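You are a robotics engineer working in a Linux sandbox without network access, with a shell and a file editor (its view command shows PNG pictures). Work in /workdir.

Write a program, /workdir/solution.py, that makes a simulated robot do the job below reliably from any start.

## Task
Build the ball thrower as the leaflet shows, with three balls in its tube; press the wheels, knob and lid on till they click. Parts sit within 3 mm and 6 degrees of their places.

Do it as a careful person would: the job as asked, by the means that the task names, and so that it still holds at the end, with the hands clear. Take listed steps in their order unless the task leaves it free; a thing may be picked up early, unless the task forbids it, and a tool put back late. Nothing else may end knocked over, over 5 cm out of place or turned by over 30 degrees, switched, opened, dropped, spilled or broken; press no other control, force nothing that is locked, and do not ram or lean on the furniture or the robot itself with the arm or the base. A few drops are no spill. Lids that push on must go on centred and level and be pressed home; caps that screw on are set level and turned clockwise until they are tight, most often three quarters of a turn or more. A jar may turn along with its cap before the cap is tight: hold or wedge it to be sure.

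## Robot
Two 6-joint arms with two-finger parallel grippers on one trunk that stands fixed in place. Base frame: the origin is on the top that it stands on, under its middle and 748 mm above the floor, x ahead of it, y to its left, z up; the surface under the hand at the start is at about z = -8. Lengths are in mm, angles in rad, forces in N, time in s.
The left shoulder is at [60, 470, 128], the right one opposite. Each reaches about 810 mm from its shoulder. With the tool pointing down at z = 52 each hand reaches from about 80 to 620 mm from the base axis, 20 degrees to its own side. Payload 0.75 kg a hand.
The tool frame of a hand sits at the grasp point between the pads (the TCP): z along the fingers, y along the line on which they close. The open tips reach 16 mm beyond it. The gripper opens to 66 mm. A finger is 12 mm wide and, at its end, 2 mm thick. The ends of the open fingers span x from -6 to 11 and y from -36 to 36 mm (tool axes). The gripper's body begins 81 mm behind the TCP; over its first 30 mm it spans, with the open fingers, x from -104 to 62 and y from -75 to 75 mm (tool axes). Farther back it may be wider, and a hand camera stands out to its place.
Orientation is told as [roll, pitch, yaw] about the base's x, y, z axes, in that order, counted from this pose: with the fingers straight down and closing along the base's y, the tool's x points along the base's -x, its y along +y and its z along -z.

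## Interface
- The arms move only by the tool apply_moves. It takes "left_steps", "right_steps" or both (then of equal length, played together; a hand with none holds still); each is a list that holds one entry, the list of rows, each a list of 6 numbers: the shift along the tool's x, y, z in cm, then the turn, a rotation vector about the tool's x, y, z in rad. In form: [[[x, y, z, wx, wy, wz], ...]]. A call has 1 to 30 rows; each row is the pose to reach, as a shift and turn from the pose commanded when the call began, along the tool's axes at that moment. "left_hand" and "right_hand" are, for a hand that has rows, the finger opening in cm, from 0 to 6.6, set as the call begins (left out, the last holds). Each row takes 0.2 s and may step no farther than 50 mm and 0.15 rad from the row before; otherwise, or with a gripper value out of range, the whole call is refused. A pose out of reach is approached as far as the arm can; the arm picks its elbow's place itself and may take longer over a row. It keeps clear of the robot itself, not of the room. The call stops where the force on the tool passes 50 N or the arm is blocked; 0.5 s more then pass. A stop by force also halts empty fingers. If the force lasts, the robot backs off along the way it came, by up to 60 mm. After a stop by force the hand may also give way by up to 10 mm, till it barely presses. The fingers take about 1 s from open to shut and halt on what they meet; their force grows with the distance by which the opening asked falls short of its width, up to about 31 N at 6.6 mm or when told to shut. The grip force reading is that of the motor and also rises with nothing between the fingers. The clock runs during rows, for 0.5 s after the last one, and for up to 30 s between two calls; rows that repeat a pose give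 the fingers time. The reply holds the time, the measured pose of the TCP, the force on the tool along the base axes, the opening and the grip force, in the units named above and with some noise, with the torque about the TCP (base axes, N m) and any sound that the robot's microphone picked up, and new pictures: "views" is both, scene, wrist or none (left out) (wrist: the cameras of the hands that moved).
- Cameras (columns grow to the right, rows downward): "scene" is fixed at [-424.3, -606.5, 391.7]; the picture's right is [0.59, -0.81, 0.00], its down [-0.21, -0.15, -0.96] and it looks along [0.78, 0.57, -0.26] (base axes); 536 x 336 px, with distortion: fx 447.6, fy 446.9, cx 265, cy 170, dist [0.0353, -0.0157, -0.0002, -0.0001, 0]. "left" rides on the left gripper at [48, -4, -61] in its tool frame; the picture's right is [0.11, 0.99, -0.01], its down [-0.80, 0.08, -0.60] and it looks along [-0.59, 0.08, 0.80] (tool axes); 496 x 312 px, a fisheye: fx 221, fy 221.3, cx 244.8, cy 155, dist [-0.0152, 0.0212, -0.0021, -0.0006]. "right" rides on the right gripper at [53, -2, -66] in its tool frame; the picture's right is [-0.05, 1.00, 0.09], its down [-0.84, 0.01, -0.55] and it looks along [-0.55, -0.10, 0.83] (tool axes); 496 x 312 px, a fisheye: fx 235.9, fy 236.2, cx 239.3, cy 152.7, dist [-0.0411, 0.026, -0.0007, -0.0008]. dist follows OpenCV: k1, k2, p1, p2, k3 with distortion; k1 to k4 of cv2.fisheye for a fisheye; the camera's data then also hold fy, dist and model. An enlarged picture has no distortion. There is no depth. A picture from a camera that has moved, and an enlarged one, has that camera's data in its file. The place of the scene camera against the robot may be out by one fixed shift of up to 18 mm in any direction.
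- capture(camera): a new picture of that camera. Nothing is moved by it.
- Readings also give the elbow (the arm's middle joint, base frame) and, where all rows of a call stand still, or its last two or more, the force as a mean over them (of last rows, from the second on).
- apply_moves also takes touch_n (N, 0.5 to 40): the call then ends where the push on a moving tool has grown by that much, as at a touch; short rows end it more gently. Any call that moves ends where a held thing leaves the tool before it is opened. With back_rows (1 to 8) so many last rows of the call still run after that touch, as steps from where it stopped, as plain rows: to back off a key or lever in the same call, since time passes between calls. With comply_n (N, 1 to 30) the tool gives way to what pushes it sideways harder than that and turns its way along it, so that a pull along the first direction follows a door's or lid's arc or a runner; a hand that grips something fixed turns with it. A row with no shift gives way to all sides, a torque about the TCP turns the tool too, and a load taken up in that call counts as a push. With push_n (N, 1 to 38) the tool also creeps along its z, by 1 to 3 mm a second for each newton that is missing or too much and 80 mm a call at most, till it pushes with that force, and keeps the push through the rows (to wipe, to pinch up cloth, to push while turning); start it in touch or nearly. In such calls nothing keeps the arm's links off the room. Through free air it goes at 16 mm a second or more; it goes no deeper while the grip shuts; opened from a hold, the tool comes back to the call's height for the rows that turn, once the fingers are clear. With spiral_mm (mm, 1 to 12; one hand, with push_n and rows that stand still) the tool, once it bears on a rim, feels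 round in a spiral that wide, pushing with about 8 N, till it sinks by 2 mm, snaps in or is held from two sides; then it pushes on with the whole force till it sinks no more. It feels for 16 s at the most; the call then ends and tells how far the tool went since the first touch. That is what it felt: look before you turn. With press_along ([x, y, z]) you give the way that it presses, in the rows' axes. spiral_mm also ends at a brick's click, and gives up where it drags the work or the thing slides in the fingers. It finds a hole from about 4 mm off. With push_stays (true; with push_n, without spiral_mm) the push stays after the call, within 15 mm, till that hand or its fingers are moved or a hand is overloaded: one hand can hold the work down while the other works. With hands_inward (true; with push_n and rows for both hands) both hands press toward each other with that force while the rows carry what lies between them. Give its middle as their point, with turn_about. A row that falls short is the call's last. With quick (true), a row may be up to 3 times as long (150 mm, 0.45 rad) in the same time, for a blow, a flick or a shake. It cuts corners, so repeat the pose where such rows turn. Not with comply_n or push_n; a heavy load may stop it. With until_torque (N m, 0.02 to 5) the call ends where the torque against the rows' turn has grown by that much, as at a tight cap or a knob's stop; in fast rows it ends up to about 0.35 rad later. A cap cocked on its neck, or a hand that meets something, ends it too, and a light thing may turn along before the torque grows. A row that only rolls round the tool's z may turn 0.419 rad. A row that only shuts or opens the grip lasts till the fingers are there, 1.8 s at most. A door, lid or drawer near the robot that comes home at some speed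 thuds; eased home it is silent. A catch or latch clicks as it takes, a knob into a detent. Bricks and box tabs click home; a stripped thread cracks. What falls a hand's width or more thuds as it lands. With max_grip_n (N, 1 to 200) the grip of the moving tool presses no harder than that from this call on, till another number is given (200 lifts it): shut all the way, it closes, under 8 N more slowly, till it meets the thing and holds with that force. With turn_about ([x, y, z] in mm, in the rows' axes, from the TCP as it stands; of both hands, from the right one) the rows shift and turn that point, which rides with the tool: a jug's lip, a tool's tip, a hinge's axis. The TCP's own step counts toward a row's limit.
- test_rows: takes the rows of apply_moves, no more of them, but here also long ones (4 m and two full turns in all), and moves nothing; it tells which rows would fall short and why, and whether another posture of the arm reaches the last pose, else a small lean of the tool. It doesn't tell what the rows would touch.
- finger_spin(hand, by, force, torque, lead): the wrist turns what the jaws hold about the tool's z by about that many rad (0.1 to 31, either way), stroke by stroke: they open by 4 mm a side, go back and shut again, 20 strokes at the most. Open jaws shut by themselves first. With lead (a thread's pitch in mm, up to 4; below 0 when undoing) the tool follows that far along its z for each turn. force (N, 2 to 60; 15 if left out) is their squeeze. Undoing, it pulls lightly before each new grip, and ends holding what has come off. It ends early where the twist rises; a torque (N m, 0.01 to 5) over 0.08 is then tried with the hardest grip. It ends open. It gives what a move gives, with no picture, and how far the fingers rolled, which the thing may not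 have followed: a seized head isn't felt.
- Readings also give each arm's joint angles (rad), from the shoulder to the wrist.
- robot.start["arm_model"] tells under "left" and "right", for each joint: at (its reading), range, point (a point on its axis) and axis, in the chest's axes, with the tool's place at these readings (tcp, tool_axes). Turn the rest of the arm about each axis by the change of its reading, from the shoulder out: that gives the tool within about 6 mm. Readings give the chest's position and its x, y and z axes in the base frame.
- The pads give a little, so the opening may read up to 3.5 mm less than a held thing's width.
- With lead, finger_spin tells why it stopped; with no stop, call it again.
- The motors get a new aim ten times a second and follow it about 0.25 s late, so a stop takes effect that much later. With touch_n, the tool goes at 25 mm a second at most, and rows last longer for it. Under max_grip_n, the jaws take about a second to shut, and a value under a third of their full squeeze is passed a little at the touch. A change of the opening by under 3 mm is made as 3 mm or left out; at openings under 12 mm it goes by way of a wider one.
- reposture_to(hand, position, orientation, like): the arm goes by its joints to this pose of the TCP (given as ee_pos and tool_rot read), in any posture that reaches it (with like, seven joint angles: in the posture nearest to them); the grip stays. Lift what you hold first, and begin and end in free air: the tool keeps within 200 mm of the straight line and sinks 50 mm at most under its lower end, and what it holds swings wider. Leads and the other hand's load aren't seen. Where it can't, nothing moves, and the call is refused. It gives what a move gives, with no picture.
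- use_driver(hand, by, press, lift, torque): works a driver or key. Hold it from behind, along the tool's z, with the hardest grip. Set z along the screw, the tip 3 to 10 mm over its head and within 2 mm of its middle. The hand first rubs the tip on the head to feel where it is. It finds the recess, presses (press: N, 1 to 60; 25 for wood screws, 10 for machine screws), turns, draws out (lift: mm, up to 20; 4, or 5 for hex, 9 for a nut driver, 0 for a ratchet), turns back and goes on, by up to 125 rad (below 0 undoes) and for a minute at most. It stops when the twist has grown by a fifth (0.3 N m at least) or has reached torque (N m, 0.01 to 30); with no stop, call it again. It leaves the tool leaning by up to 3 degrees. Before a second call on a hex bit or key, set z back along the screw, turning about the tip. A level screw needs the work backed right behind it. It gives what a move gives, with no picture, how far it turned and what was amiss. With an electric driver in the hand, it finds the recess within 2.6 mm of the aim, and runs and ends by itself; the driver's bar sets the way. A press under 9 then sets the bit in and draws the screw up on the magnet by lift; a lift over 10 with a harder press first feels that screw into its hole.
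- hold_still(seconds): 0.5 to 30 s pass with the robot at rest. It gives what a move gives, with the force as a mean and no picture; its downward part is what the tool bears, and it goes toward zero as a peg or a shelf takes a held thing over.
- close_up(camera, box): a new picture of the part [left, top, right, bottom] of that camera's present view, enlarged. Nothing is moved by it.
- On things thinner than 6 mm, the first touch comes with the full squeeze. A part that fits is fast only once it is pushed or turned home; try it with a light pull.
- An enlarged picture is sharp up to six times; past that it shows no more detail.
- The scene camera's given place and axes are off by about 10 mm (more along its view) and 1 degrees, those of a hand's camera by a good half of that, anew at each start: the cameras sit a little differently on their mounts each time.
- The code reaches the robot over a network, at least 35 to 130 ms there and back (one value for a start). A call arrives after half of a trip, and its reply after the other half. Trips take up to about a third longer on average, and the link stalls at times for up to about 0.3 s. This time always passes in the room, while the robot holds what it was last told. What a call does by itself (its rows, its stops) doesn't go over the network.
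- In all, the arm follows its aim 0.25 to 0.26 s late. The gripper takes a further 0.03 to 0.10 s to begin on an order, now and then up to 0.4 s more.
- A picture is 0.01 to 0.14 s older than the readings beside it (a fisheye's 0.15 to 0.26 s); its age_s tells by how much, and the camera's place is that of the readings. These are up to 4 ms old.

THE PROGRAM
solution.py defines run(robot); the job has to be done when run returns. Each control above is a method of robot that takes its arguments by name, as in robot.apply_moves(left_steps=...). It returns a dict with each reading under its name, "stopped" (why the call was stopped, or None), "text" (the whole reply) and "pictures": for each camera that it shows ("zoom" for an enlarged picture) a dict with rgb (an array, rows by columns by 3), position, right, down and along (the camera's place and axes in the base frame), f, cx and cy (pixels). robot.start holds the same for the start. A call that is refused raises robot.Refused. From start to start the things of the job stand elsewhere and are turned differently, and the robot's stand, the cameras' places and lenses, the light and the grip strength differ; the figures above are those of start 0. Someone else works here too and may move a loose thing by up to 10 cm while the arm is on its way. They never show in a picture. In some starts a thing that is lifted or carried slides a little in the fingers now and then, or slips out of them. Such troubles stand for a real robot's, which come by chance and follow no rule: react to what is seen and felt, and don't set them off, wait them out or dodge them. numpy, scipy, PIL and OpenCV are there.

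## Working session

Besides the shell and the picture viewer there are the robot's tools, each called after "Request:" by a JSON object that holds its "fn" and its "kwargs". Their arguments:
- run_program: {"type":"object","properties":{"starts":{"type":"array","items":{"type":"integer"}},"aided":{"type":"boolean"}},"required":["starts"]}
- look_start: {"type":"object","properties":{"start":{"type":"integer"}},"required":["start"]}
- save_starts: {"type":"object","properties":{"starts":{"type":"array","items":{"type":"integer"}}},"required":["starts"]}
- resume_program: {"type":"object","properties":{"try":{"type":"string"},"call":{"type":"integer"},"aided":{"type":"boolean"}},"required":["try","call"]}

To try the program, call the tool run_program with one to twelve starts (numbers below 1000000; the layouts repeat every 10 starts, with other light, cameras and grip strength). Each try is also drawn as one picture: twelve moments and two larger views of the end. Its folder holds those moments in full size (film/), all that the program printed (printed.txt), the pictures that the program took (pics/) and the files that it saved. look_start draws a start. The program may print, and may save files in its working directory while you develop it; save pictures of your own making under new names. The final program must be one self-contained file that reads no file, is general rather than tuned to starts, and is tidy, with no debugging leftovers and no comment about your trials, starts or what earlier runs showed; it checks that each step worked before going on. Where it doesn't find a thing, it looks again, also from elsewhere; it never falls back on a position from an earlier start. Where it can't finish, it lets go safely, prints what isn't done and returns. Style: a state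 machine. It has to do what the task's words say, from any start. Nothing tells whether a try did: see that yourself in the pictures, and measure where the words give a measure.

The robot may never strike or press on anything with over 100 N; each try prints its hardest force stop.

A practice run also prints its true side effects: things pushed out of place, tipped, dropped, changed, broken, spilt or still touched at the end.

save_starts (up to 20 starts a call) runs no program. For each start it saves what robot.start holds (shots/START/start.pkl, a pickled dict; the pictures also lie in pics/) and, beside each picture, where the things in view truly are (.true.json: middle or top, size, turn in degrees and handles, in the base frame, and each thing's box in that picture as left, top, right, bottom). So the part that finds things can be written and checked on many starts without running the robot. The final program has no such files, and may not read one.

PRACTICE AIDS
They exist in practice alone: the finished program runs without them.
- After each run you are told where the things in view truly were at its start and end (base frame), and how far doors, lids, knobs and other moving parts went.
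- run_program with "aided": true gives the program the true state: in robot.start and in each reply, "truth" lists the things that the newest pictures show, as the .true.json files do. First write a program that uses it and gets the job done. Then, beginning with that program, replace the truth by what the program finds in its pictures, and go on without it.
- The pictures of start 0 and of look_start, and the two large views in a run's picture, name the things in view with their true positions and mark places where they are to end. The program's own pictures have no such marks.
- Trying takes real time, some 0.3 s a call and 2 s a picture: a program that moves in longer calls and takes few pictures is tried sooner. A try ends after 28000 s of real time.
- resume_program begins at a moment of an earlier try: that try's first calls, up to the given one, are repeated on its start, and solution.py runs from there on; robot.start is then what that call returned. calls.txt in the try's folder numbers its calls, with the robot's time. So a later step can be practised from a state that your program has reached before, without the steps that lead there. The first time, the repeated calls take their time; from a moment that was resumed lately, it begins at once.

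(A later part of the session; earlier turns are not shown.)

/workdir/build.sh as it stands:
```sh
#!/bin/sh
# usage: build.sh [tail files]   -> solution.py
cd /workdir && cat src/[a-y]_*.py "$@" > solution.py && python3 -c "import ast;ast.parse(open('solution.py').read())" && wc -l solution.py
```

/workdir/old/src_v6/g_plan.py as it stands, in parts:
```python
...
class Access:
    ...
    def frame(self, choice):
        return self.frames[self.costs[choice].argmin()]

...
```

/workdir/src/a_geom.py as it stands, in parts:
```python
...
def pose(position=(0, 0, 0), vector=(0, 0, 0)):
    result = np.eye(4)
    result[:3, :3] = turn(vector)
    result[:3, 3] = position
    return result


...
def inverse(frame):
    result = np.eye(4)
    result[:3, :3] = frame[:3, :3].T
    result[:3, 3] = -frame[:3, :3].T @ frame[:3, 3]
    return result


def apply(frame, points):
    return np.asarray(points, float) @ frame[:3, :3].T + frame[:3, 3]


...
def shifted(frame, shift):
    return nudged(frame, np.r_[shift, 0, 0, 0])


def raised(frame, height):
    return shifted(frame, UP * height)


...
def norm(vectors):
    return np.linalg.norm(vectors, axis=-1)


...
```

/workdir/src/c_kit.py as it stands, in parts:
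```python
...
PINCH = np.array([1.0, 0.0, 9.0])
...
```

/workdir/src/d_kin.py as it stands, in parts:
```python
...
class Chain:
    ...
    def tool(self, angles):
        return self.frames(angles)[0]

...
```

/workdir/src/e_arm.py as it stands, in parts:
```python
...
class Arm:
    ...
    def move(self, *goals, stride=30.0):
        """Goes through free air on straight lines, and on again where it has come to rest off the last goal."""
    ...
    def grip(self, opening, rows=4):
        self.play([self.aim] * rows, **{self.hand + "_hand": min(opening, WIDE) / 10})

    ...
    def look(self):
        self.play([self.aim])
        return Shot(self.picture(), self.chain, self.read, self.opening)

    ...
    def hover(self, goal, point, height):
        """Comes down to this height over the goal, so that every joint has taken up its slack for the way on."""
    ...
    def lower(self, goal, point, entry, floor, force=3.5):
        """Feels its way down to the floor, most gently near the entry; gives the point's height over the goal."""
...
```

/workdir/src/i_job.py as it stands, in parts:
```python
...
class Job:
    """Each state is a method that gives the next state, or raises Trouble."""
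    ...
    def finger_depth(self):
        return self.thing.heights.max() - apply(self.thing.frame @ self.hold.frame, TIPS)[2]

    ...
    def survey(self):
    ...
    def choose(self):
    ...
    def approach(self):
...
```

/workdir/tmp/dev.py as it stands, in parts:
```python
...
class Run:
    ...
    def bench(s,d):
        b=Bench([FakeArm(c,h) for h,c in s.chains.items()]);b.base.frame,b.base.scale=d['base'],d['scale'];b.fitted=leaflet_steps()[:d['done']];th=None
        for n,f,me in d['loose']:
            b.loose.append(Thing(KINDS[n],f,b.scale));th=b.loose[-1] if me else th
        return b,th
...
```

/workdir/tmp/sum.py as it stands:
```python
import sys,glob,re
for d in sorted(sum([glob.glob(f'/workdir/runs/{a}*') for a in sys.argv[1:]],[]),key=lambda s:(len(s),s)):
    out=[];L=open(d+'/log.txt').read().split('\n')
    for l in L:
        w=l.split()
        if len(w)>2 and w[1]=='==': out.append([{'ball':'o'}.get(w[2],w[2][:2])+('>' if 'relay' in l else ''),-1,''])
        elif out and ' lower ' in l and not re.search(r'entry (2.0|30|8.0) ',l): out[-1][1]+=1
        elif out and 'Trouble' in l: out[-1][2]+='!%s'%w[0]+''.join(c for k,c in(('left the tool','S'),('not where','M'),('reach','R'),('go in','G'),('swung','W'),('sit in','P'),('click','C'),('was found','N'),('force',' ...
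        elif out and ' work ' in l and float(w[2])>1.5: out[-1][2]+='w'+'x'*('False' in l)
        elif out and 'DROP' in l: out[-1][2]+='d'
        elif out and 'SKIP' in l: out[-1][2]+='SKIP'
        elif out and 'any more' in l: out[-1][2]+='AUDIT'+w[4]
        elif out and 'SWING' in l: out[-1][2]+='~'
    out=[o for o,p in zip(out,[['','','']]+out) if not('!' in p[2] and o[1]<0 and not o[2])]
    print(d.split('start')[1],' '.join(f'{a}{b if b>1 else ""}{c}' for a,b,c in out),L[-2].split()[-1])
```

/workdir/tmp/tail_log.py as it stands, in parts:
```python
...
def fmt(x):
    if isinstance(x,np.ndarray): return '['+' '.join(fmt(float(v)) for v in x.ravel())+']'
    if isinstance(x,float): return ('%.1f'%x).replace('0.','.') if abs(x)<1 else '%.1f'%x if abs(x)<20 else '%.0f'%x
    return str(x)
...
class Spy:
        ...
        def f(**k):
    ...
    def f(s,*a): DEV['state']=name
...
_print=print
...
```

Request:
{"fn": "run_program", "kwargs": {"starts": [90,91,92,93,94,95,96,97,98,99], "aided": true}}

```text
start 90: the program ran to its end; ended at 1939 s after 1648 calls; force stops 0; side effects: none; picture: runs/036_start90/film.png
truly, at the start (base frame, mm): thrower base middle [305.0, 43.0, 60.0], turned -91.0 degrees; white ball chute middle [82.0, 229.0, 13.0], turned -42.0 degrees; wheel motor middle [155.0, -180.0, 24.0], turned -113.0 degrees; wheel motor middle [172.0, -280.0, 24.0], turned -99.0 degrees; orange ramp middle [189.0, 434.0, 21.0], turned 17.0 degrees; red wheel guard middle [493.0, -216.0, 39.0], turned -19.0 degrees; battery pack middle [387.0, -252.0, 20.0], turned -168.0 degrees; clear feed tube middle [263.0, 400.0, 62.0], turned -96.0 degrees; yellow practice ball middle [414.0, 379.0, 22.0], turned 27.0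 degrees; yellow practice ball middle [405.0, 338.0, 24.0], turned 119.0 degrees; yellow practice ball middle [382.0, 274.0, 24.0], turned -115.0 degrees; green throwing wheel middle [273.0, -229.0, 2.0], turned -109.0 degrees; green throwing wheel middle [392.0, -186.0, 2.0], turned -106.0 degrees; white speed knob middle [171.0, 237.0, 3.0], turned -53.0 degrees; blue tube lid middle [247.0, 286.0, 2.0], turned -75.0 degrees; leaflet middle [563.0, 123.0, 117.0], turned -96.0 degrees
truly, at the end (base frame, mm): thrower base middle [305.0, 43.0, 60.0], turned -91.0 degrees; white ball chute middle [305.0, 32.0, 45.0], turned -91.0 degrees; wheel motor middle [254.0, 2.0, 56.0], turned -9.0 degrees; wheel motor middle [354.0, -1.0, 56.0], turned -158.0 degrees; orange ramp middle [303.0, -66.0, 53.0], turned -92.0 degrees; red wheel guard middle [304.0, 0.0, 71.0], turned 89.0 degrees; battery pack middle [233.0, 140.0, 52.0], turned 89.0 degrees; clear feed tube middle [308.0, 137.0, 177.0], turned -142.0 degrees; yellow practice ball middle [306.0, 137.0, 214.0], turned -20.0 degrees; yellow practice ball middle [309.0, 138.0, 171.0], turned 132.0 degrees; yellow practice ball middle [306.0, 136.0, 129.0], turned -103.0 degrees; green throwing wheel middle [354.0, -1.0, 81.0], turned -79.0 degrees; green throwing wheel middle [254.0, 2.0, 81.0], turned 164.0 degrees; white speed knob middle [233.0, 66.0, 39.0], turned 49.0 degrees; blue tube lid middle [308.0, 137.0, 242.0], turned -136.0 degrees; ball holder middle [402.0, 338.0, -1.0], turned -110.0 degrees
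The ball thrower is built.

start 91: the program ran to its end; ended at 1824 s after 1366 calls; force stops 0; side effects: none; picture: runs/036_start91/film.png
truly, at the start (base frame, mm): thrower base middle [342.0, 44.0, 62.0], turned -88.0 degrees; white ball chute middle [174.0, 281.0, 16.0], turned -94.0 degrees; wheel motor middle [184.0, -56.0, 27.0], turned -82.0 degrees; wheel motor middle [199.0, -125.0, 27.0], turned -107.0 degrees; orange ramp middle [458.0, -252.0, 24.0], turned -96.0 degrees; red wheel guard middle [543.0, -209.0, 42.0], turned -2.0 degrees; battery pack middle [96.0, 317.0, 23.0], turned -64.0 degrees; clear feed tube middle [260.0, 419.0, 64.0], turned -107.0 degrees; yellow practice ball middle [386.0, 379.0, 28.0], turned -98.0 degrees; yellow practice ball middle [376.0, 310.0, 28.0], turned -101.0 degrees; yellow practice ball middle [367.0, 241.0, 28.0], turned 136.0 degrees; green throwing wheel middle [316.0, -179.0, 5.0], turned -124.0 degrees; green throwing wheel middle [390.0, -149.0, 5.0], turned -76.0 degrees; white speed knob middle [280.0, 263.0, 6.0], turned -99.0 degrees; blue tube lid middle [285.0, 329.0, 6.0], turned -93.0 degrees; ball holder middle [376.0, 310.0, 3.0], turned -98.0 degrees
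truly, at the end (base frame, mm): thrower base middle [342.0, 44.0, 62.0], turned -88.0 degrees; white ball chute middle [342.0, 33.0, 48.0], turned -88.0 degrees; wheel motor middle [393.0, 3.0, 59.0], turned -36.0 degrees; wheel motor middle [294.0, 1.0, 59.0], turned 149.0 degrees; orange ramp middle [345.0, -63.0, 56.0], turned -88.0 degrees; red wheel guard middle [343.0, 2.0, 73.0], turned -88.0 degrees; battery pack middle [266.0, 136.0, 55.0], turned 92.0 degrees; clear feed tube middle [339.0, 137.0, 177.0], turned -136.0 degrees; yellow practice ball middle [338.0, 137.0, 172.0], turned -115.0 degrees; yellow practice ball middle [341.0, 137.0, 130.0], turned -88.0 degrees; yellow practice ball middle [341.0, 137.0, 214.0], turned 145.0 degrees; green throwing wheel middle [393.0, 3.0, 83.0], turned -107.0 degrees; green throwing wheel middle [294.0, 1.0, 83.0], turned 30.0 degrees; white speed knob middle [270.0, 63.0, 42.0], turned -83.0 degrees; blue tube lid middle [339.0, 137.0, 241.0], turned -168.0 degrees; ball holder middle [375.0, 310.0, 3.0], turned -98.0 degrees
Trouble: the fingers missed the motor
The ball thrower is built.

start 92: the program ran to its end; ended at 1683 s after 1249 calls; force stops 0; side effects: none; picture: runs/036_start92/film.png
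truly, at the start (base frame, mm): thrower base middle [319.0, 36.0, 58.0], turned -95.0 degrees; white ball chute middle [118.0, 221.0, 16.0], turned -92.0 degrees; wheel motor middle [271.0, 410.0, 26.0], turned -74.0 degrees; wheel motor middle [194.0, -258.0, 26.0], turned -91.0 degrees; orange ramp middle [316.0, -275.0, 23.0], turned -106.0 degrees; red wheel guard middle [427.0, -271.0, 39.0], turned 15.0 degrees; battery pack middle [192.0, -167.0, 22.0], turned -68.0 degrees; clear feed tube middle [357.0, 355.0, 59.0], turned -119.0 degrees; yellow practice ball middle [476.0, 339.0, 26.0], turned 75.0 degrees; yellow practice ball middle [465.0, 271.0, 26.0], turned -99.0 degrees; yellow practice ball middle [454.0, 204.0, 26.0], turned -149.0 degrees; green throwing wheel middle [260.0, -203.0, 6.0], turned -106.0 degrees; green throwing wheel middle [339.0, -218.0, 6.0], turned -106.0 degrees; white speed knob middle [252.0, 221.0, 7.0], turned -112.0 degrees; blue tube lid middle [314.0, 273.0, 6.0], turned -70.0 degrees; ball holder middle [465.0, 271.0, 4.0], turned -99.0 degrees
truly, at the end (base frame, mm): thrower base middle [319.0, 36.0, 58.0], turned -95.0 degrees; white ball chute middle [318.0, 26.0, 45.0], turned -95.0 degrees; wheel motor middle [272.0, 2.0, 55.0], turned -3.0 degrees; wheel motor middle [360.0, -6.0, 55.0], turned -157.0 degrees; orange ramp middle [311.0, -61.0, 52.0], turned -96.0 degrees; red wheel guard middle [316.0, -2.0, 68.0], turned -95.0 degrees; battery pack middle [261.0, 127.0, 51.0], turned -95.0 degrees; clear feed tube middle [327.0, 119.0, 162.0], turned -154.0 degrees; yellow practice ball middle [325.0, 120.0, 119.0], turned 39.0 degrees; yellow practice ball middle [325.0, 119.0, 192.0], turned -120.0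 degrees; yellow practice ball middle [329.0, 119.0, 155.0], turned -134.0 degrees; green throwing wheel middle [360.0, -6.0, 77.0], turned -65.0 degrees; green throwing wheel middle [272.0, 2.0, 77.0], turned -142.0 degrees; white speed knob middle [256.0, 60.0, 40.0], turned -102.0 degrees; blue tube lid middle [327.0, 119.0, 220.0], turned -91.0 degrees; ball holder middle [465.0, 272.0, 4.0], turned -99.0 degrees
Trouble: the battery is not where it was
The ball thrower is built.

start 93: the program ran to its end; ended at 1589 s after 1318 calls; force stops 0; side effects: none; picture: runs/036_start93/film.png
truly, at the start (base frame, mm): thrower base middle [292.0, 4.0, 53.0], turned -108.0 degrees; white ball chute middle [88.0, 235.0, 13.0], turned -44.0 degrees; wheel motor middle [91.0, -49.0, 23.0], turned -69.0 degrees; wheel motor middle [111.0, -222.0, 23.0], turned -111.0 degrees; orange ramp middle [373.0, -265.0, 20.0], turned -76.0 degrees; red wheel guard middle [436.0, -295.0, 35.0], turned -2.0 degrees; battery pack middle [112.0, 345.0, 19.0], turned -118.0 degrees; clear feed tube middle [200.0, 370.0, 55.0], turned -98.0 degrees; yellow practice ball middle [382.0, 368.0, 24.0], turned 24.0 degrees; yellow practice ball middle [363.0, 301.0, 24.0], turned 94.0 degrees; yellow practice ball middle [344.0, 234.0, 24.0], turned 176.0 degrees; green throwing wheel middle [205.0, -190.0, 3.0], turned -121.0 degrees; green throwing wheel middle [287.0, -228.0, 3.0], turned -139.0 degrees; white speed knob middle [211.0, 221.0, 4.0], turned -48.0 degrees; blue tube lid middle [244.0, 302.0, 3.0], turned -77.0 degrees; ball holder middle [363.0, 301.0, 2.0], turned -106.0 degrees
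truly, at the end (base frame, mm): thrower base middle [292.0, 4.0, 53.0], turned -108.0 degrees; white ball chute middle [289.0, -4.0, 41.0], turned -108.0 degrees; wheel motor middle [239.0, -17.0, 50.0], turned -42.0 degrees; wheel motor middle [322.0, -44.0, 50.0], turned 156.0 degrees; orange ramp middle [263.0, -85.0, 48.0], turned -108.0 degrees; red wheel guard middle [281.0, -30.0, 63.0], turned -108.0 degrees; battery pack middle [256.0, 104.0, 47.0], turned -109.0 degrees; clear feed tube middle [317.0, 82.0, 155.0], turned -131.0 degrees; yellow practice ball middle [318.0, 82.0, 150.0], turned -33.0 degrees; yellow practice ball middle [317.0, 80.0, 187.0], turned 59.0 degrees; yellow practice ball middle [316.0, 81.0, 113.0], turned 158.0 degrees; green throwing wheel middle [239.0, -17.0, 72.0], turned 162.0 degrees; green throwing wheel middle [322.0, -44.0, 72.0], turned -171.0 degrees; white speed knob middle [238.0, 42.0, 36.0], turned -82.0 degrees; blue tube lid middle [317.0, 82.0, 211.0], turned -37.0 degrees; ball holder middle [363.0, 300.0, 2.0], turned -106.0 degrees
The ball thrower is built.

start 94: the program ran to its end; ended at 1757 s after 1378 calls; force stops 0; side effects: none; picture: runs/036_start94/film.png
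truly, at the start (base frame, mm): thrower base middle [374.0, 82.0, 57.0], turned -84.0 degrees; white ball chute middle [267.0, 309.0, 14.0], turned -99.0 degrees; wheel motor middle [165.0, -57.0, 24.0], turned -66.0 degrees; wheel motor middle [356.0, -214.0, 24.0], turned -66.0 degrees; orange ramp middle [162.0, 345.0, 21.0], turned -169.0 degrees; red wheel guard middle [485.0, -167.0, 38.0], turned 23.0 degrees; battery pack middle [433.0, -218.0, 20.0], turned -6.0 degrees; clear feed tube middle [255.0, 444.0, 59.0], turned -86.0 degrees; yellow practice ball middle [457.0, 481.0, 23.0], turned 22.0 degrees; yellow practice ball middle [440.0, 408.0, 23.0], turned 51.0 degrees; yellow practice ball middle [423.0, 335.0, 23.0], turned -69.0 degrees; green throwing wheel middle [295.0, -122.0, 3.0], turned -83.0 degrees; green throwing wheel middle [370.0, -120.0, 3.0], turned -83.0 degrees; white speed knob middle [343.0, 361.0, 4.0], turned -82.0 degrees; blue tube lid middle [357.0, 284.0, 3.0], turned -102.0 degrees; leaflet middle [635.0, 88.0, 118.0], turned -83.0 degrees
truly, at the end (base frame, mm): thrower base middle [374.0, 82.0, 57.0], turned -84.0 degrees; white ball chute middle [375.0, 71.0, 44.0], turned -84.0 degrees; wheel motor middle [425.0, 46.0, 54.0], turned 14.0 degrees; wheel motor middle [331.0, 37.0, 54.0], turned -60.0 degrees; orange ramp middle [384.0, -21.0, 51.0], turned -84.0 degrees; red wheel guard middle [377.0, 42.0, 68.0], turned -84.0 degrees; battery pack middle [295.0, 165.0, 50.0], turned 96.0 degrees; clear feed tube middle [365.0, 170.0, 168.0], turned -126.0 degrees; yellow practice ball middle [364.0, 169.0, 203.0], turned -29.0 degrees; yellow practice ball middle [365.0, 171.0, 163.0], turned 24.0 degrees;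 yellow practice ball middle [364.0, 169.0, 123.0], turned -98.0 degrees; green throwing wheel middle [425.0, 46.0, 78.0], turned -32.0 degrees; green throwing wheel middle [331.0, 37.0, 78.0], turned -107.0 degrees; white speed knob middle [304.0, 95.0, 38.0], turned -120.0 degrees; blue tube lid middle [365.0, 170.0, 229.0], turned -79.0 degrees; ball holder middle [440.0, 406.0, 0.0], turned -103.0 degrees
The ball thrower is built.

start 95: the program ran to its end; ended at 1994 s after 1532 calls; force stops 0; side effects: bt ball0 broken; bt ball1 broken; picture: runs/036_start95/film.png
truly, at the start (base frame, mm): thrower base middle [368.0, 1.0, 54.0], turned -91.0 degrees; white ball chute middle [100.0, 135.0, 14.0], turned -93.0 degrees; wheel motor middle [199.0, -110.0, 24.0], turned -79.0 degrees; wheel motor middle [129.0, -229.0, 24.0], turned -112.0 degrees; orange ramp middle [163.0, 358.0, 21.0], turned 165.0 degrees; red wheel guard middle [405.0, -261.0, 36.0], turned -13.0 degrees; battery pack middle [262.0, -256.0, 20.0], turned 8.0 degrees; clear feed tube middle [259.0, 337.0, 56.0], turned -113.0 degrees; yellow practice ball middle [488.0, 315.0, 23.0], turned -109.0 degrees; yellow practice ball middle [465.0, 247.0, 23.0], turned -109.0 degrees; yellow practice ball middle [442.0, 179.0, 23.0], turned -50.0 degrees; green throwing wheel middle [152.0, -177.0, 4.0], turned -74.0 degrees; green throwing wheel middle [326.0, -193.0, 4.0], turned -65.0 degrees; white speed knob middle [184.0, 129.0, 5.0], turned -68.0 degrees; blue tube lid middle [323.0, 317.0, 4.0], turned -131.0 degrees; ball holder middle [465.0, 247.0, 2.0], turned -109.0 degrees
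truly, at the end (base frame, mm): thrower base middle [368.0, 1.0, 54.0], turned -91.0 degrees; white ball chute middle [368.0, -7.0, 42.0], turned -91.0 degrees; wheel motor middle [324.0, -35.0, 51.0], turned -155.0 degrees; wheel motor middle [412.0, -36.0, 51.0], turned 171.0 degrees; orange ramp middle [367.0, -93.0, 49.0], turned -91.0 degrees; red wheel guard middle [367.0, -36.0, 64.0], turned -91.0 degrees; battery pack middle [305.0, 86.0, 48.0], turned 88.0 degrees; clear feed tube middle [370.0, 83.0, 156.0], turned -128.0 degrees; yellow practice ball middle [370.0, 85.0, 181.0], turned -4.0 degrees; yellow practice ball middle [369.0, 85.0, 113.0], turned -32.0 degrees; yellow practice ball middle [370.0, 81.0, 147.0], turned 148.0 degrees; green throwing wheel middle [412.0, -36.0, 73.0], turned -105.0 degrees; green throwing wheel middle [324.0, -35.0, 73.0], turned -65.0 degrees; white speed knob middle [306.0, 21.0, 37.0], turned -83.0 degrees; blue tube lid middle [370.0, 83.0, 212.0], turned -100.0 degrees; ball holder middle [465.0, 248.0, 2.0], turned -108.0 degrees
Trouble: the battery is not where it was
The ball thrower is built.

start 96: the program ran to its end; ended at 1459 s after 1122 calls; force stops 0; side effects: none; picture: runs/036_start96/film.png
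truly, at the start (base frame, mm): thrower base middle [259.0, 22.0, 58.0], turned -89.0 degrees; white ball chute middle [186.0, 290.0, 16.0], turned -85.0 degrees; wheel motor middle [199.0, -140.0, 27.0], turned -118.0 degrees; wheel motor middle [66.0, -117.0, 27.0], turned -143.0 degrees; orange ramp middle [355.0, -255.0, 24.0], turned -70.0 degrees; red wheel guard middle [493.0, -188.0, 39.0], turned -40.0 degrees; battery pack middle [228.0, 399.0, 23.0], turned -60.0 degrees; clear feed tube middle [291.0, 381.0, 60.0], turned -72.0 degrees; yellow practice ball middle [400.0, 407.0, 27.0], turned -98.0 degrees; yellow practice ball middle [389.0, 334.0, 27.0], turned 172.0 degrees; yellow practice ball middle [379.0, 261.0, 27.0], turned -65.0 degrees; green throwing wheel middle [270.0, -173.0, 6.0], turned -111.0 degrees; green throwing wheel middle [360.0, -190.0, 6.0], turned -107.0 degrees; white speed knob middle [286.0, 225.0, 7.0], turned -102.0 degrees; blue tube lid middle [264.0, 295.0, 7.0], turned -95.0 degrees; ball holder middle [389.0, 334.0, 4.0], turned -98.0 degrees
truly, at the end (base frame, mm): thrower base middle [259.0, 22.0, 58.0], turned -89.0 degrees; white ball chute middle [259.0, 12.0, 45.0], turned -89.0 degrees; wheel motor middle [214.0, -16.0, 55.0], turned -29.0 degrees; wheel motor middle [304.0, -15.0, 55.0], turned 125.0 degrees; orange ramp middle [259.0, -75.0, 52.0], turned -89.0 degrees; red wheel guard middle [259.0, -16.0, 68.0], turned -89.0 degrees; battery pack middle [191.0, 107.0, 51.0], turned -89.0 degrees; clear feed tube middle [258.0, 107.0, 164.0], turned -117.0 degrees; yellow practice ball middle [256.0, 107.0, 159.0], turned -144.0 degrees; yellow practice ball middle [259.0, 107.0, 120.0], turned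 121.0 degrees; yellow practice ball middle [259.0, 107.0, 197.0], turned -90.0 degrees; green throwing wheel middle [304.0, -15.0, 77.0], turned -48.0 degrees; green throwing wheel middle [214.0, -16.0, 77.0], turned 148.0 degrees; white speed knob middle [193.0, 41.0, 40.0], turned -131.0 degrees; blue tube lid middle [258.0, 107.0, 222.0], turned -140.0 degrees; ball holder middle [387.0, 333.0, 4.0], turned -98.0 degrees
The ball thrower is built.

start 97: the program ran to its end; ended at 1529 s after 1156 calls; force stops 0; side effects: none; picture: runs/036_start97/film.png
truly, at the start (base frame, mm): thrower base middle [361.0, 104.0, 63.0], turned -90.0 degrees; white ball chute middle [213.0, 353.0, 19.0], turned -59.0 degrees; wheel motor middle [151.0, 49.0, 30.0], turned -107.0 degrees; wheel motor middle [313.0, -209.0, 30.0], turned -128.0 degrees; orange ramp middle [418.0, -176.0, 27.0], turned -64.0 degrees; red wheel guard middle [497.0, -137.0, 43.0], turned 11.0 degrees; battery pack middle [269.0, 500.0, 26.0], turned -126.0 degrees; clear feed tube middle [304.0, 423.0, 65.0], turned -106.0 degrees; yellow practice ball middle [397.0, 452.0, 29.0], turned -74.0 degrees; yellow practice ball middle [418.0, 382.0, 29.0], turned -101.0 degrees; yellow practice ball middle [438.0, 312.0, 29.0], turned -119.0 degrees; green throwing wheel middle [320.0, -120.0, 8.0], turned -80.0 degrees; green throwing wheel middle [394.0, -92.0, 8.0], turned -79.0 degrees; white speed knob middle [335.0, 281.0, 9.0], turned -79.0 degrees; blue tube lid middle [301.0, 338.0, 9.0], turned -80.0 degrees; ball holder middle [418.0, 382.0, 6.0], turned -74.0 degrees
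truly, at the end (base frame, mm): thrower base middle [361.0, 104.0, 63.0], turned -90.0 degrees; white ball chute middle [362.0, 93.0, 49.0], turned -90.0 degrees; wheel motor middle [408.0, 64.0, 60.0], turned -33.0 degrees; wheel motor middle [314.0, 64.0, 60.0], turned 140.0 degrees; orange ramp middle [361.0, 1.0, 57.0], turned -90.0 degrees; red wheel guard middle [362.0, 63.0, 73.0], turned -90.0 degrees; battery pack middle [292.0, 194.0, 56.0], turned -90.0 degrees; clear feed tube middle [362.0, 192.0, 173.0], turned -138.0 degrees; yellow practice ball middle [363.0, 194.0, 168.0], turned -136.0 degrees; yellow practice ball middle [361.0, 191.0, 128.0], turned -100.0 degrees; yellow practice ball middle [362.0, 191.0, 208.0], turned -120.0 degrees; green throwing wheel middle [408.0, 64.0, 83.0], turned -49.0 degrees; green throwing wheel middle [314.0, 64.0, 83.0], turned -64.0 degrees; white speed knob middle [293.0, 124.0, 44.0], turned -53.0 degrees; blue tube lid middle [362.0, 192.0, 235.0], turned -96.0 degrees; ball holder middle [417.0, 382.0, 6.0], turned -73.0 degrees
The ball thrower is built.

start 98: the program ran to its end; ended at 1470 s after 1101 calls; force stops 0; side effects: none; picture: runs/036_start98/film.png
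truly, at the start (base frame, mm): thrower base middle [270.0, 40.0, 61.0], turned -97.0 degrees; white ball chute middle [282.0, 326.0, 15.0], turned -86.0 degrees; wheel motor middle [163.0, -167.0, 26.0], turned -112.0 degrees; wheel motor middle [328.0, -238.0, 26.0], turned -120.0 degrees; orange ramp middle [202.0, -246.0, 23.0], turned 79.0 degrees; red wheel guard middle [444.0, -228.0, 40.0], turned 2.0 degrees; battery pack middle [147.0, 275.0, 22.0], turned -94.0 degrees; clear feed tube middle [378.0, 395.0, 63.0], turned -104.0 degrees; yellow practice ball middle [469.0, 331.0, 25.0], turned -120.0 degrees; yellow practice ball middle [463.0, 259.0, 25.0], turned -95.0 degrees; yellow practice ball middle [457.0, 186.0, 25.0], turned -95.0 degrees; green throwing wheel middle [249.0, -146.0, 5.0], turned -84.0 degrees; green throwing wheel middle [382.0, -176.0, 5.0], turned -91.0 degrees; white speed knob middle [368.0, 234.0, 6.0], turned -125.0 degrees; blue tube lid middle [354.0, 308.0, 5.0], turned -90.0 degrees; ball holder middle [463.0, 259.0, 1.0], turned -95.0 degrees
truly, at the end (base frame, mm): thrower base middle [270.0, 40.0, 61.0], turned -97.0 degrees; white ball chute middle [269.0, 30.0, 47.0], turned -97.0 degrees; wheel motor middle [217.0, 4.0, 58.0], turned -13.0 degrees; wheel motor middle [313.0, -7.0, 58.0], turned -172.0 degrees; orange ramp middle [258.0, -66.0, 54.0], turned -97.0 degrees; red wheel guard middle [265.0, -2.0, 72.0], turned -97.0 degrees; battery pack middle [209.0, 141.0, 53.0], turned -97.0 degrees; clear feed tube middle [281.0, 131.0, 175.0], turned -140.0 degrees; yellow practice ball middle [281.0, 129.0, 128.0], turned -156.0 degrees; yellow practice ball middle [280.0, 130.0, 211.0], turned -120.0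 degrees; yellow practice ball middle [282.0, 132.0, 170.0], turned -112.0 degrees; green throwing wheel middle [313.0, -7.0, 82.0], turned -167.0 degrees; green throwing wheel middle [217.0, 4.0, 82.0], turned -83.0 degrees; white speed knob middle [202.0, 69.0, 41.0], turned -131.0 degrees; blue tube lid middle [281.0, 131.0, 238.0], turned -112.0 degrees; ball holder middle [464.0, 260.0, 1.0], turned -94.0 degrees
The ball thrower is built.

start 99: the program ran to its end; ended at 1814 s after 1319 calls; force stops 0; side effects: none; picture: runs/036_start99/film.png
truly, at the start (base frame, mm): thrower base middle [316.0, 47.0, 58.0], turned -98.0 degrees; white ball chute middle [177.0, 274.0, 15.0], turned -125.0 degrees; wheel motor middle [113.0, -68.0, 25.0], turned -98.0 degrees; wheel motor middle [99.0, -159.0, 25.0], turned -67.0 degrees; orange ramp middle [328.0, -200.0, 22.0], turned -58.0 degrees; red wheel guard middle [484.0, -119.0, 39.0], turned 10.0 degrees; battery pack middle [209.0, 417.0, 21.0], turned -87.0 degrees; clear feed tube middle [301.0, 422.0, 60.0], turned -111.0 degrees; yellow practice ball middle [422.0, 424.0, 26.0], turned -51.0 degrees; yellow practice ball middle [436.0, 357.0, 26.0], turned -78.0 degrees; yellow practice ball middle [450.0, 291.0, 26.0], turned 167.0 degrees; green throwing wheel middle [246.0, -129.0, 4.0], turned -77.0 degrees; green throwing wheel middle [378.0, -147.0, 4.0], turned -108.0 degrees; white speed knob middle [234.0, 253.0, 5.0], turned -104.0 degrees; blue tube lid middle [278.0, 350.0, 5.0], turned -67.0 degrees; leaflet middle [615.0, 90.0, 128.0], turned -90.0 degrees
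truly, at the end (base frame, mm): thrower base middle [316.0, 47.0, 58.0], turned -98.0 degrees; white ball chute middle [314.0, 37.0, 45.0], turned -97.0 degrees; wheel motor middle [357.0, 1.0, 55.0], turned -14.0 degrees; wheel motor middle [264.0, 13.0, 55.0], turned 30.0 degrees; orange ramp middle [302.0, -53.0, 52.0], turned -98.0 degrees; red wheel guard middle [310.0, 7.0, 69.0], turned -98.0 degrees; battery pack middle [259.0, 144.0, 51.0], turned -98.0 degrees; clear feed tube middle [328.0, 133.0, 167.0], turned -149.0 degrees; yellow practice ball middle [326.0, 132.0, 202.0], turned -83.0 degrees; yellow practice ball middle [327.0, 132.0, 123.0], turned -110.0 degrees; yellow practice ball middle [328.0, 134.0, 162.0], turned 150.0 degrees; green throwing wheel middle [357.0, 1.0, 78.0], turned -144.0 degrees; green throwing wheel middle [264.0, 13.0, 78.0], turned -162.0 degrees; white speed knob middle [252.0, 75.0, 39.0], turned -112.0 degrees; blue tube lid middle [328.0, 133.0, 228.0], turned -150.0 degrees; ball holder middle [435.0, 357.0, 2.0], turned -78.0 degrees
Trouble: the left arm stopped: stopped in row 1 (left hand): the held thing left the tool; the commanded pose is now the measured one
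The ball thrower is built.
```

```bash
cd /workdir; python3 tmp/sum.py 036; for f in runs/036*/log.txt; do echo ${f:14:2} $(grep -h "pinch" $f | awk '{printf "%s>%s/%s ", $3,$4,$6}') $(grep -c "TEXT grasp" $f); done; grep -n "pinch\|TEXT grasp\|== ball\|PRINT\|lower.*entry 2[0-9] " runs/036_start95/log.txt | tail -32 | cut -c1-90; n=$(grep "pinch" runs/036_start95/log.txt | head -1 | cut -d' ' -f1); sed -n "$((n-15)),$((n+2))p" runs/036_start95/calls.txt | cut -c1-200; cat tmp/tail_ball.py tmp/mkresume.py
```

```text
90 ch mo mo wh wh tu> ra> ra gu kn ba> ba> ba tu o o o li3 1354
91 ch mo mo!222 mo2 wh wh ra3 gu3 kn ba> ba2 tu o o o li2 1353
92 ch mo mo wh wh ra3 gu kn ba>!592M ba2 tu o o o li 1218
93 ch mo mo2 wh2 wh ra> ra gu kn ba> ba3~ tu o o o li 1161
94 ch mo mo wh wh ra> ra gu2 kn ba> ba2~ tu o o o li10 1276
95 ch mo mo wh wh ra> ra3 gu kn ba!788M ba3 tu o o o li2 1399
96 ch mo mo wh wh ra2 gu kn ba tu o o o li 1082
97 ch mo mo wh2 wh ra3 gu kn3 ba tu o o o li 1099
98 ch mo mo2 whw wh ra gu kn ba2 tu o o o li 1100
99 ch mo mo wh wh ra2 gu2 kn ba tu o o o!973S o li 1286
90 43>42/7 43>42/14 43>42/7 0
91 42>41/14 42>40/14 42>41/14 0
92 38>33/56 38>34/56 38>38/21 5
93 37>36/21 37>34/21 37>34/14 0
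94 40>37/28 40>37/21 40>38/28 0
95 37>34/63 37>32/63 37>31/77 8
96 38>36/14 38>36/14 38>36/14 0
97 40>38/21 40>37/21 40>37/28 0
98 41>39/14 41>39/14 41>39/14 0
99 40>37/35 40>37/21 40>38/35 40>36/42 3
5:104   lower [-.2 .4 .7 -1.1] entry 23 F .6
183:788 PRINT approach Trouble: the battery is not where it was
190:885   lower [.6 -.5 -.1 -2.9] entry 22 F 1.7
208:962   lower [-.1 .0 .6 2.1] entry 24 F 1.5
222:999 == ball left  lean 0.24  t 956
225:1022   lower [1.2 .3 1.7 1.3] entry 25 F 1.8
226:1052   TEXT grasp ['stopped in row 1 (left hand): the held thing left the tool; the co
227:1066   TEXT grasp ['stopped in row 1 (left hand): the held thing left the tool; the co
228:1080   TEXT grasp ['heard: crack']
229:1085   pinch 37 34 calls 63
245:1122 == ball left  lean 0.24  t 1049
248:1144   lower [-.0 -1.2 1.4 -.1] entry 25 F 1.5
249:1181   TEXT grasp ['stopped in row 1 (left hand): the held thing left the tool; the co
250:1188   TEXT grasp ['stopped in row 1 (left hand): the held thing left the tool; the co
251:1195   TEXT grasp ['stopped in row 1 (left hand): the held thing left the tool; the co
252:1202   TEXT grasp ['stopped in row 1 (left hand): the held thing left the tool; the co
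253:1207   pinch 37 32 calls 63
268:1245 == ball left  lean 0.24  t 1149
271:1267   lower [.1 -.3 .1 3.3] entry 25 F .5
272:1318   TEXT grasp ['heard: crack']
273:1344   pinch 37 31 calls 77
307:1532 PRINT finish The ball thrower is built.
1070 1371.3 s hold_still
1071 1372.4 s hold_still
1072 1373.6 s apply_moves
1073 1374.7 s apply_moves
1074 1375.8 s hold_still
1075 1376.9 s hold_still
1076 1378.1 s hold_still
1077 1379.2 s hold_still
1078 1380.3 s hold_still
1079 1381.5 s apply_moves
1080 1383.3 s apply_moves
1081 1384.4 s hold_still
1082 1385.5 s hold_still
1083 1386.7 s hold_still
1084 1387.8 s hold_still
1085 1388.9 s hold_still
1086 1389.8 s apply_moves
1087 1389.9 s capture

def run(robot):
    job=restore(robot);arm=job.arms[0];job.stale=False
    def show(r):
        return '%.1f/%.1f%s' % (r['left_grip_width'], r['left_grasp_force'], ''.join(' '+l[:17].replace('stopped in row ','S') for l in r.get('text','').split('\n') if l.startswith(('heard','stopped'))))
    def soft(f,*a,**k):
        try: f(*a,**k)
        except Trouble: pass
        out.append(show(arm.reply))
    def height():
        arm.look();return 'z%d'%(max(t['centre'][2] for t in DEV['last']['truth'] if 'practice' in t['name'])-apply(arm.tool,PINCH)[2])
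    arm.move(raised(arm.tool,50));job.choose()
    for s in (2,2.5,3,3,3.5,3.5,4,4,4.5,4.5,5,5,5.5,6):
        out=[]
        job.approach();thing=job.thing
        goal, depth = thing.frame @ job.hold.frame, job.finger_depth()
        arm.hover(goal, PINCH, depth + 4);arm.lower(goal, PINCH, depth, 0);w=job.hold.width-s
        soft(arm.grip,job.hold.width+1.5,2);out.append('>')
        soft(arm.grip,w,1)
        for i in range(3): out.append(show(robot.hold_still(seconds=0.5)))
        out.append('up')
        soft(arm.move,raised(goal,30),stride=12);soft(arm.move,shifted(goal,(-30,0,60)),raised(goal,30));out.append(height())
        arm.lower(goal,PINCH,20,0);arm.grip(job.hold.opening);arm.move(raised(goal,50))
        _print(s,'%.1f'%w,*out)
        if 'crack' in str(out): break
"""mkresume.py run:call [run:call ...] > tmp/tail_res.py ; the state is chosen by the nearest hand readings; use after tail_log"""
import sys,pickle,base64,zlib,numpy as np,re
out=[]
for a in sys.argv[1:]:
    run,call=a.split(':');call=int(call)
    S,st=pickle.load(open(f'/workdir/runs/{run}/log.pkl','rb'))
    d=[s for s in S if s['n']<=call and s['loose']][-1]
    t=float([l for l in open(f'/workdir/runs/{run}/calls.txt') if l.split()[0]==str(call)][0].split()[1])
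    mounts={h:[s for s in S if s['hand']==h][-1] for h in('left','right')}
    st={k:v for k,v in st.items() if k not in('text','truth')};st['pictures']={h:{**p,'rgb':np.zeros((4,4,3))} for h,p in st['pictures'].items()}
    out.append(dict(t=t,start=st,chains={h:(m['offsets'],m['mount']) for h,m in mounts.items()},**{k:d[k] for k in('base','scale','done','loose')}))
print(f'''

import base64,zlib
SAVED=pickle.loads(zlib.decompress(base64.b64decode({base64.b64encode(zlib.compress(pickle.dumps(out)))!r})))
def restore(robot):
    d=min(SAVED,key=lambda d:abs(d['t']-robot.start['t']));spy=Spy(robot);now=robot.start;spy.start=d['start'];job=Job(spy);DEV['t0']=time.time();DEV['job']=job
    for arm in job.arms:
        arm.chain.offsets,arm.chain.mount=d['chains'][arm.hand]
        if arm.hand+'_ee_pos' not in now: now=robot.hold_still(seconds=0.5)
        arm.note(now);arm.restart()
    b=job.bench;b.base.frame,b.base.scale=d['base'],d['scale'];b.fitted,job.todo=job.todo[:d['done']],job.todo[d['done']:]
    K={{k.name:k for k in(CHUTE,MOTOR,WHEEL,RAMP,GUARD,KNOB,BATTERY,TUBE,BALL,LID,HOLDER)}}
    for n,f,me in d['loose']:
        b.loose.append(Thing(K[n],f,b.scale))
        if me: job.thing=b.loose[-1]
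    job.calibrated,job.rounds,job.mislaid=True,1,job.step.kind is not BALL
    return job
def run(robot):
    job=restore(robot)
    try: job.run()
    finally: pickle.dump((DEV['shots'],job.robot.start),open('log.pkl','wb'));log('END',time.time()-DEV['t0'])
''')
```

```bash
cd /workdir
cat > tmp/tail_ball2.py <<'E'

def run(robot):
    DEV['t0']=time.time();job=DEV['job']=Job(Spy(robot));job.survey();job.todo=job.todo[10:];job.choose();arm=job.arm;F=open('exp.txt','w')
    def ev(): return ''.join(c for k,c in(('left the','S'),('crack','CRACK'),('thud','T')) if k in arm.reply['text'])
    def soft(f,*a,**k):
        try: f(*a,**k)
        except Trouble: pass
        if ev(): out.append(ev())
    def where():
        arm.look();t=min((t for t in DEV['last']['truth'] if 'practice' in t['name']),key=lambda t:norm(t['centre']-arm.tool[:3,3]));return apply(inverse(arm.tool),t['centre']),t
    for z in (-3,9):
        job.approach();thing=job.thing;D=job.hold.width
        goal=thing.frame@job.hold.frame@pose((0,0,9-z));depth=job.finger_depth()+9-z
        arm.hover(goal,PINCH,depth+4);a=arm.lower(goal,PINCH,depth,0);p0,t=where();lifts=0
        _print('z',z,'D %.1f'%D,'above %.1f'%a,'load',arm.load,fmt(p0),t['size'],file=F)
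        for s in np.arange(0,7,0.5):
            out=[];soft(arm.grip,D+4,2);soft(arm.grip,D-s,1)
            R=[robot.hold_still(seconds=0.5) for _ in range(8)];f=np.mean([r['left_grasp_force'] for r in R])
            out.append('%.1f/%.2f'%(D-np.mean([r['left_grip_width'] for r in R]),f))
            soft(arm.move,raised(goal,30),stride=8);p,t=where();out.append(fmt(p-p0))
            if p[2]-p0[2]<24:
                lifts+=1;soft(arm.move,shifted(goal,(-15,0,50)),shifted(goal,(0,15,50)),raised(goal,30),stride=8);p,t=where();out+=[fmt(p-p0),t['size']]
            soft(arm.hover,goal,PINCH,22);soft(arm.lower,goal,PINCH,10,0);soft(arm.grip,D+6,2)
            _print(s,*out,file=F,flush=True)
            if 'CRACK' in out or lifts>=(8 if z<0 else 3) or f>1.0 or 'S' in out and lifts>1: break
        arm.grip(job.hold.opening);arm.move(raised(goal,60));job.bench.loose.remove(thing);job.choose()
E
./build.sh tmp/tail_log.py tmp/tail_ball2.py
```

```text
2043 solution.py
```

Request:
{"fn": "run_program", "kwargs": {"starts": [95,92,96,90], "aided": true}}

```text
start 95: the program ran to its end; ended at 676 s after 502 calls; force stops 0; side effects: bt ball1 broken; picture: runs/037_start95/film.png
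truly, at the start (base frame, mm): thrower base middle [368.0, 1.0, 54.0], turned -91.0 degrees; white ball chute middle [100.0, 135.0, 14.0], turned -93.0 degrees; wheel motor middle [199.0, -110.0, 24.0], turned -79.0 degrees; wheel motor middle [129.0, -229.0, 24.0], turned -112.0 degrees; orange ramp middle [163.0, 358.0, 21.0], turned 165.0 degrees; red wheel guard middle [405.0, -261.0, 36.0], turned -13.0 degrees; battery pack middle [262.0, -256.0, 20.0], turned 8.0 degrees; clear feed tube middle [259.0, 337.0, 56.0], turned -113.0 degrees; yellow practice ball middle [488.0, 315.0, 23.0], turned -109.0 degrees; yellow practice ball middle [465.0, 247.0, 23.0], turned -109.0 degrees; yellow practice ball middle [442.0, 179.0, 23.0], turned -50.0 degrees; green throwing wheel middle [152.0, -177.0, 4.0], turned -74.0 degrees; green throwing wheel middle [326.0, -193.0, 4.0], turned -65.0 degrees; white speed knob middle [184.0, 129.0, 5.0], turned -68.0 degrees; blue tube lid middle [323.0, 317.0, 4.0], turned -131.0 degrees; ball holder middle [465.0, 247.0, 2.0], turned -109.0 degrees
truly, at the end (base frame, mm): thrower base middle [368.0, 1.0, 54.0], turned -91.0 degrees; white ball chute middle [100.0, 135.0, 14.0], turned -93.0 degrees; wheel motor middle [199.0, -110.0, 24.0], turned -79.0 degrees; wheel motor middle [129.0, -229.0, 24.0], turned -112.0 degrees; orange ramp middle [163.0, 358.0, 21.0], turned 165.0 degrees; red wheel guard middle [405.0, -261.0, 36.0], turned -13.0 degrees; battery pack middle [262.0, -256.0, 20.0], turned 8.0 degrees; clear feed tube middle [259.0, 337.0, 56.0], turned -113.0 degrees; yellow practice ball middle [492.0, 321.0, 23.0], turned -110.0 degrees; yellow practice ball middle [469.0, 253.0, 22.0], turned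 -77.0 degrees; yellow practice ball middle [446.0, 185.0, 23.0], turned -52.0 degrees; green throwing wheel middle [152.0, -177.0, 4.0], turned -74.0 degrees; green throwing wheel middle [326.0, -193.0, 4.0], turned -65.0 degrees; white speed knob middle [184.0, 129.0, 5.0], turned -68.0 degrees; blue tube lid middle [323.0, 317.0, 4.0], turned -131.0 degrees; ball holder middle [469.0, 253.0, 2.0], turned -108.0 degrees

start 92: the program ran to its end; ended at 657 s after 502 calls; force stops 0; side effects: none; picture: runs/037_start92/film.png
truly, at the start (base frame, mm): thrower base middle [319.0, 36.0, 58.0], turned -95.0 degrees; white ball chute middle [118.0, 221.0, 16.0], turned -92.0 degrees; wheel motor middle [271.0, 410.0, 26.0], turned -74.0 degrees; wheel motor middle [194.0, -258.0, 26.0], turned -91.0 degrees; orange ramp middle [316.0, -275.0, 23.0], turned -106.0 degrees; red wheel guard middle [427.0, -271.0, 39.0], turned 15.0 degrees; battery pack middle [192.0, -167.0, 22.0], turned -68.0 degrees; clear feed tube middle [357.0, 355.0, 59.0], turned -119.0 degrees; yellow practice ball middle [476.0, 339.0, 26.0], turned 75.0 degrees; yellow practice ball middle [465.0, 271.0, 26.0], turned -99.0 degrees; yellow practice ball middle [454.0, 204.0, 26.0], turned -149.0 degrees; green throwing wheel middle [260.0, -203.0, 6.0], turned -106.0 degrees; green throwing wheel middle [339.0, -218.0, 6.0], turned -106.0 degrees; white speed knob middle [252.0, 221.0, 7.0], turned -112.0 degrees; blue tube lid middle [314.0, 273.0, 6.0], turned -70.0 degrees; ball holder middle [465.0, 271.0, 4.0], turned -99.0 degrees
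truly, at the end (base frame, mm): thrower base middle [319.0, 36.0, 58.0], turned -95.0 degrees; white ball chute middle [118.0, 221.0, 16.0], turned -92.0 degrees; wheel motor middle [271.0, 410.0, 26.0], turned -74.0 degrees; wheel motor middle [194.0, -258.0, 26.0], turned -91.0 degrees; orange ramp middle [316.0, -275.0, 23.0], turned -106.0 degrees; red wheel guard middle [427.0, -271.0, 39.0], turned 15.0 degrees; battery pack middle [192.0, -167.0, 22.0], turned -68.0 degrees; clear feed tube middle [357.0, 355.0, 59.0], turned -119.0 degrees; yellow practice ball middle [470.0, 341.0, 26.0], turned -86.0 degrees; yellow practice ball middle [460.0, 273.0, 26.0], turned -101.0 degrees; yellow practice ball middle [451.0, 205.0, 26.0], turned -148.0 degrees; green throwing wheel middle [260.0, -203.0, 6.0], turned -106.0 degrees; green throwing wheel middle [339.0, -218.0, 6.0], turned -106.0 degrees; white speed knob middle [252.0, 221.0, 7.0], turned -112.0 degrees; blue tube lid middle [314.0, 273.0, 6.0], turned -70.0 degrees; ball holder middle [460.0, 273.0, 4.0], turned -98.0 degrees

start 96: the program ran to its end; ended at 484 s after 364 calls; force stops 0; side effects: none; picture: runs/037_start96/film.png
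truly, at the start (base frame, mm): thrower base middle [259.0, 22.0, 58.0], turned -89.0 degrees; white ball chute middle [186.0, 290.0, 16.0], turned -85.0 degrees; wheel motor middle [199.0, -140.0, 27.0], turned -118.0 degrees; wheel motor middle [66.0, -117.0, 27.0], turned -143.0 degrees; orange ramp middle [355.0, -255.0, 24.0], turned -70.0 degrees; red wheel guard middle [493.0, -188.0, 39.0], turned -40.0 degrees; battery pack middle [228.0, 399.0, 23.0], turned -60.0 degrees; clear feed tube middle [291.0, 381.0, 60.0], turned -72.0 degrees; yellow practice ball middle [400.0, 407.0, 27.0], turned -98.0 degrees; yellow practice ball middle [389.0, 334.0, 27.0], turned 172.0 degrees; yellow practice ball middle [379.0, 261.0, 27.0], turned -65.0 degrees; green throwing wheel middle [270.0, -173.0, 6.0], turned -111.0 degrees; green throwing wheel middle [360.0, -190.0, 6.0], turned -107.0 degrees; white speed knob middle [286.0, 225.0, 7.0], turned -102.0 degrees; blue tube lid middle [264.0, 295.0, 7.0], turned -95.0 degrees; ball holder middle [389.0, 334.0, 4.0], turned -98.0 degrees
truly, at the end (base frame, mm): thrower base middle [259.0, 22.0, 58.0], turned -89.0 degrees; white ball chute middle [186.0, 290.0, 16.0], turned -85.0 degrees; wheel motor middle [199.0, -140.0, 27.0], turned -118.0 degrees; wheel motor middle [66.0, -117.0, 27.0], turned -143.0 degrees; orange ramp middle [355.0, -255.0, 24.0], turned -70.0 degrees; red wheel guard middle [493.0, -188.0, 39.0], turned -40.0 degrees; battery pack middle [228.0, 399.0, 23.0], turned -60.0 degrees; clear feed tube middle [291.0, 381.0, 60.0], turned -72.0 degrees; yellow practice ball middle [394.0, 407.0, 27.0], turned -104.0 degrees; yellow practice ball middle [384.0, 334.0, 27.0], turned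 166.0 degrees; yellow practice ball middle [374.0, 261.0, 27.0], turned -65.0 degrees; green throwing wheel middle [270.0, -173.0, 6.0], turned -111.0 degrees; green throwing wheel middle [360.0, -190.0, 6.0], turned -107.0 degrees; white speed knob middle [286.0, 225.0, 7.0], turned -102.0 degrees; blue tube lid middle [264.0, 295.0, 7.0], turned -95.0 degrees; ball holder middle [384.0, 334.0, 4.0], turned -98.0 degrees

start 90: the program ran to its end; ended at 609 s after 447 calls; force stops 0; side effects: none; picture: runs/037_start90/film.png
truly, at the start (base frame, mm): thrower base middle [305.0, 43.0, 60.0], turned -91.0 degrees; white ball chute middle [82.0, 229.0, 13.0], turned -42.0 degrees; wheel motor middle [155.0, -180.0, 24.0], turned -113.0 degrees; wheel motor middle [172.0, -280.0, 24.0], turned -99.0 degrees; orange ramp middle [189.0, 434.0, 21.0], turned 17.0 degrees; red wheel guard middle [493.0, -216.0, 39.0], turned -19.0 degrees; battery pack middle [387.0, -252.0, 20.0], turned -168.0 degrees; clear feed tube middle [263.0, 400.0, 62.0], turned -96.0 degrees; yellow practice ball middle [414.0, 379.0, 22.0], turned 27.0 degrees; yellow practice ball middle [405.0, 338.0, 24.0], turned 119.0 degrees; yellow practice ball middle [382.0, 274.0, 24.0], turned -115.0 degrees; green throwing wheel middle [273.0, -229.0, 2.0], turned -109.0 degrees; green throwing wheel middle [392.0, -186.0, 2.0], turned -106.0 degrees; white speed knob middle [171.0, 237.0, 3.0], turned -53.0 degrees; blue tube lid middle [247.0, 286.0, 2.0], turned -75.0 degrees; leaflet middle [563.0, 123.0, 117.0], turned -96.0 degrees
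truly, at the end (base frame, mm): thrower base middle [305.0, 43.0, 60.0], turned -91.0 degrees; white ball chute middle [82.0, 229.0, 13.0], turned -42.0 degrees; wheel motor middle [155.0, -180.0, 24.0], turned -113.0 degrees; wheel motor middle [172.0, -280.0, 24.0], turned -99.0 degrees; orange ramp middle [189.0, 434.0, 21.0], turned 17.0 degrees; red wheel guard middle [493.0, -216.0, 39.0], turned -19.0 degrees; battery pack middle [387.0, -252.0, 20.0], turned -168.0 degrees; clear feed tube middle [263.0, 400.0, 62.0], turned -96.0 degrees; yellow practice ball middle [404.0, 383.0, 21.0], turned 46.0 degrees; yellow practice ball middle [402.0, 339.0, 24.0], turned 123.0 degrees; yellow practice ball middle [378.0, 275.0, 24.0], turned -89.0 degrees; green throwing wheel middle [273.0, -229.0, 2.0], turned -109.0 degrees; green throwing wheel middle [392.0, -186.0, 2.0], turned -106.0 degrees; white speed knob middle [171.0, 237.0, 3.0], turned -53.0 degrees; blue tube lid middle [247.0, 286.0, 2.0], turned -75.0 degrees; ball holder middle [402.0, 339.0, -1.0], turned -110.0 degrees
```

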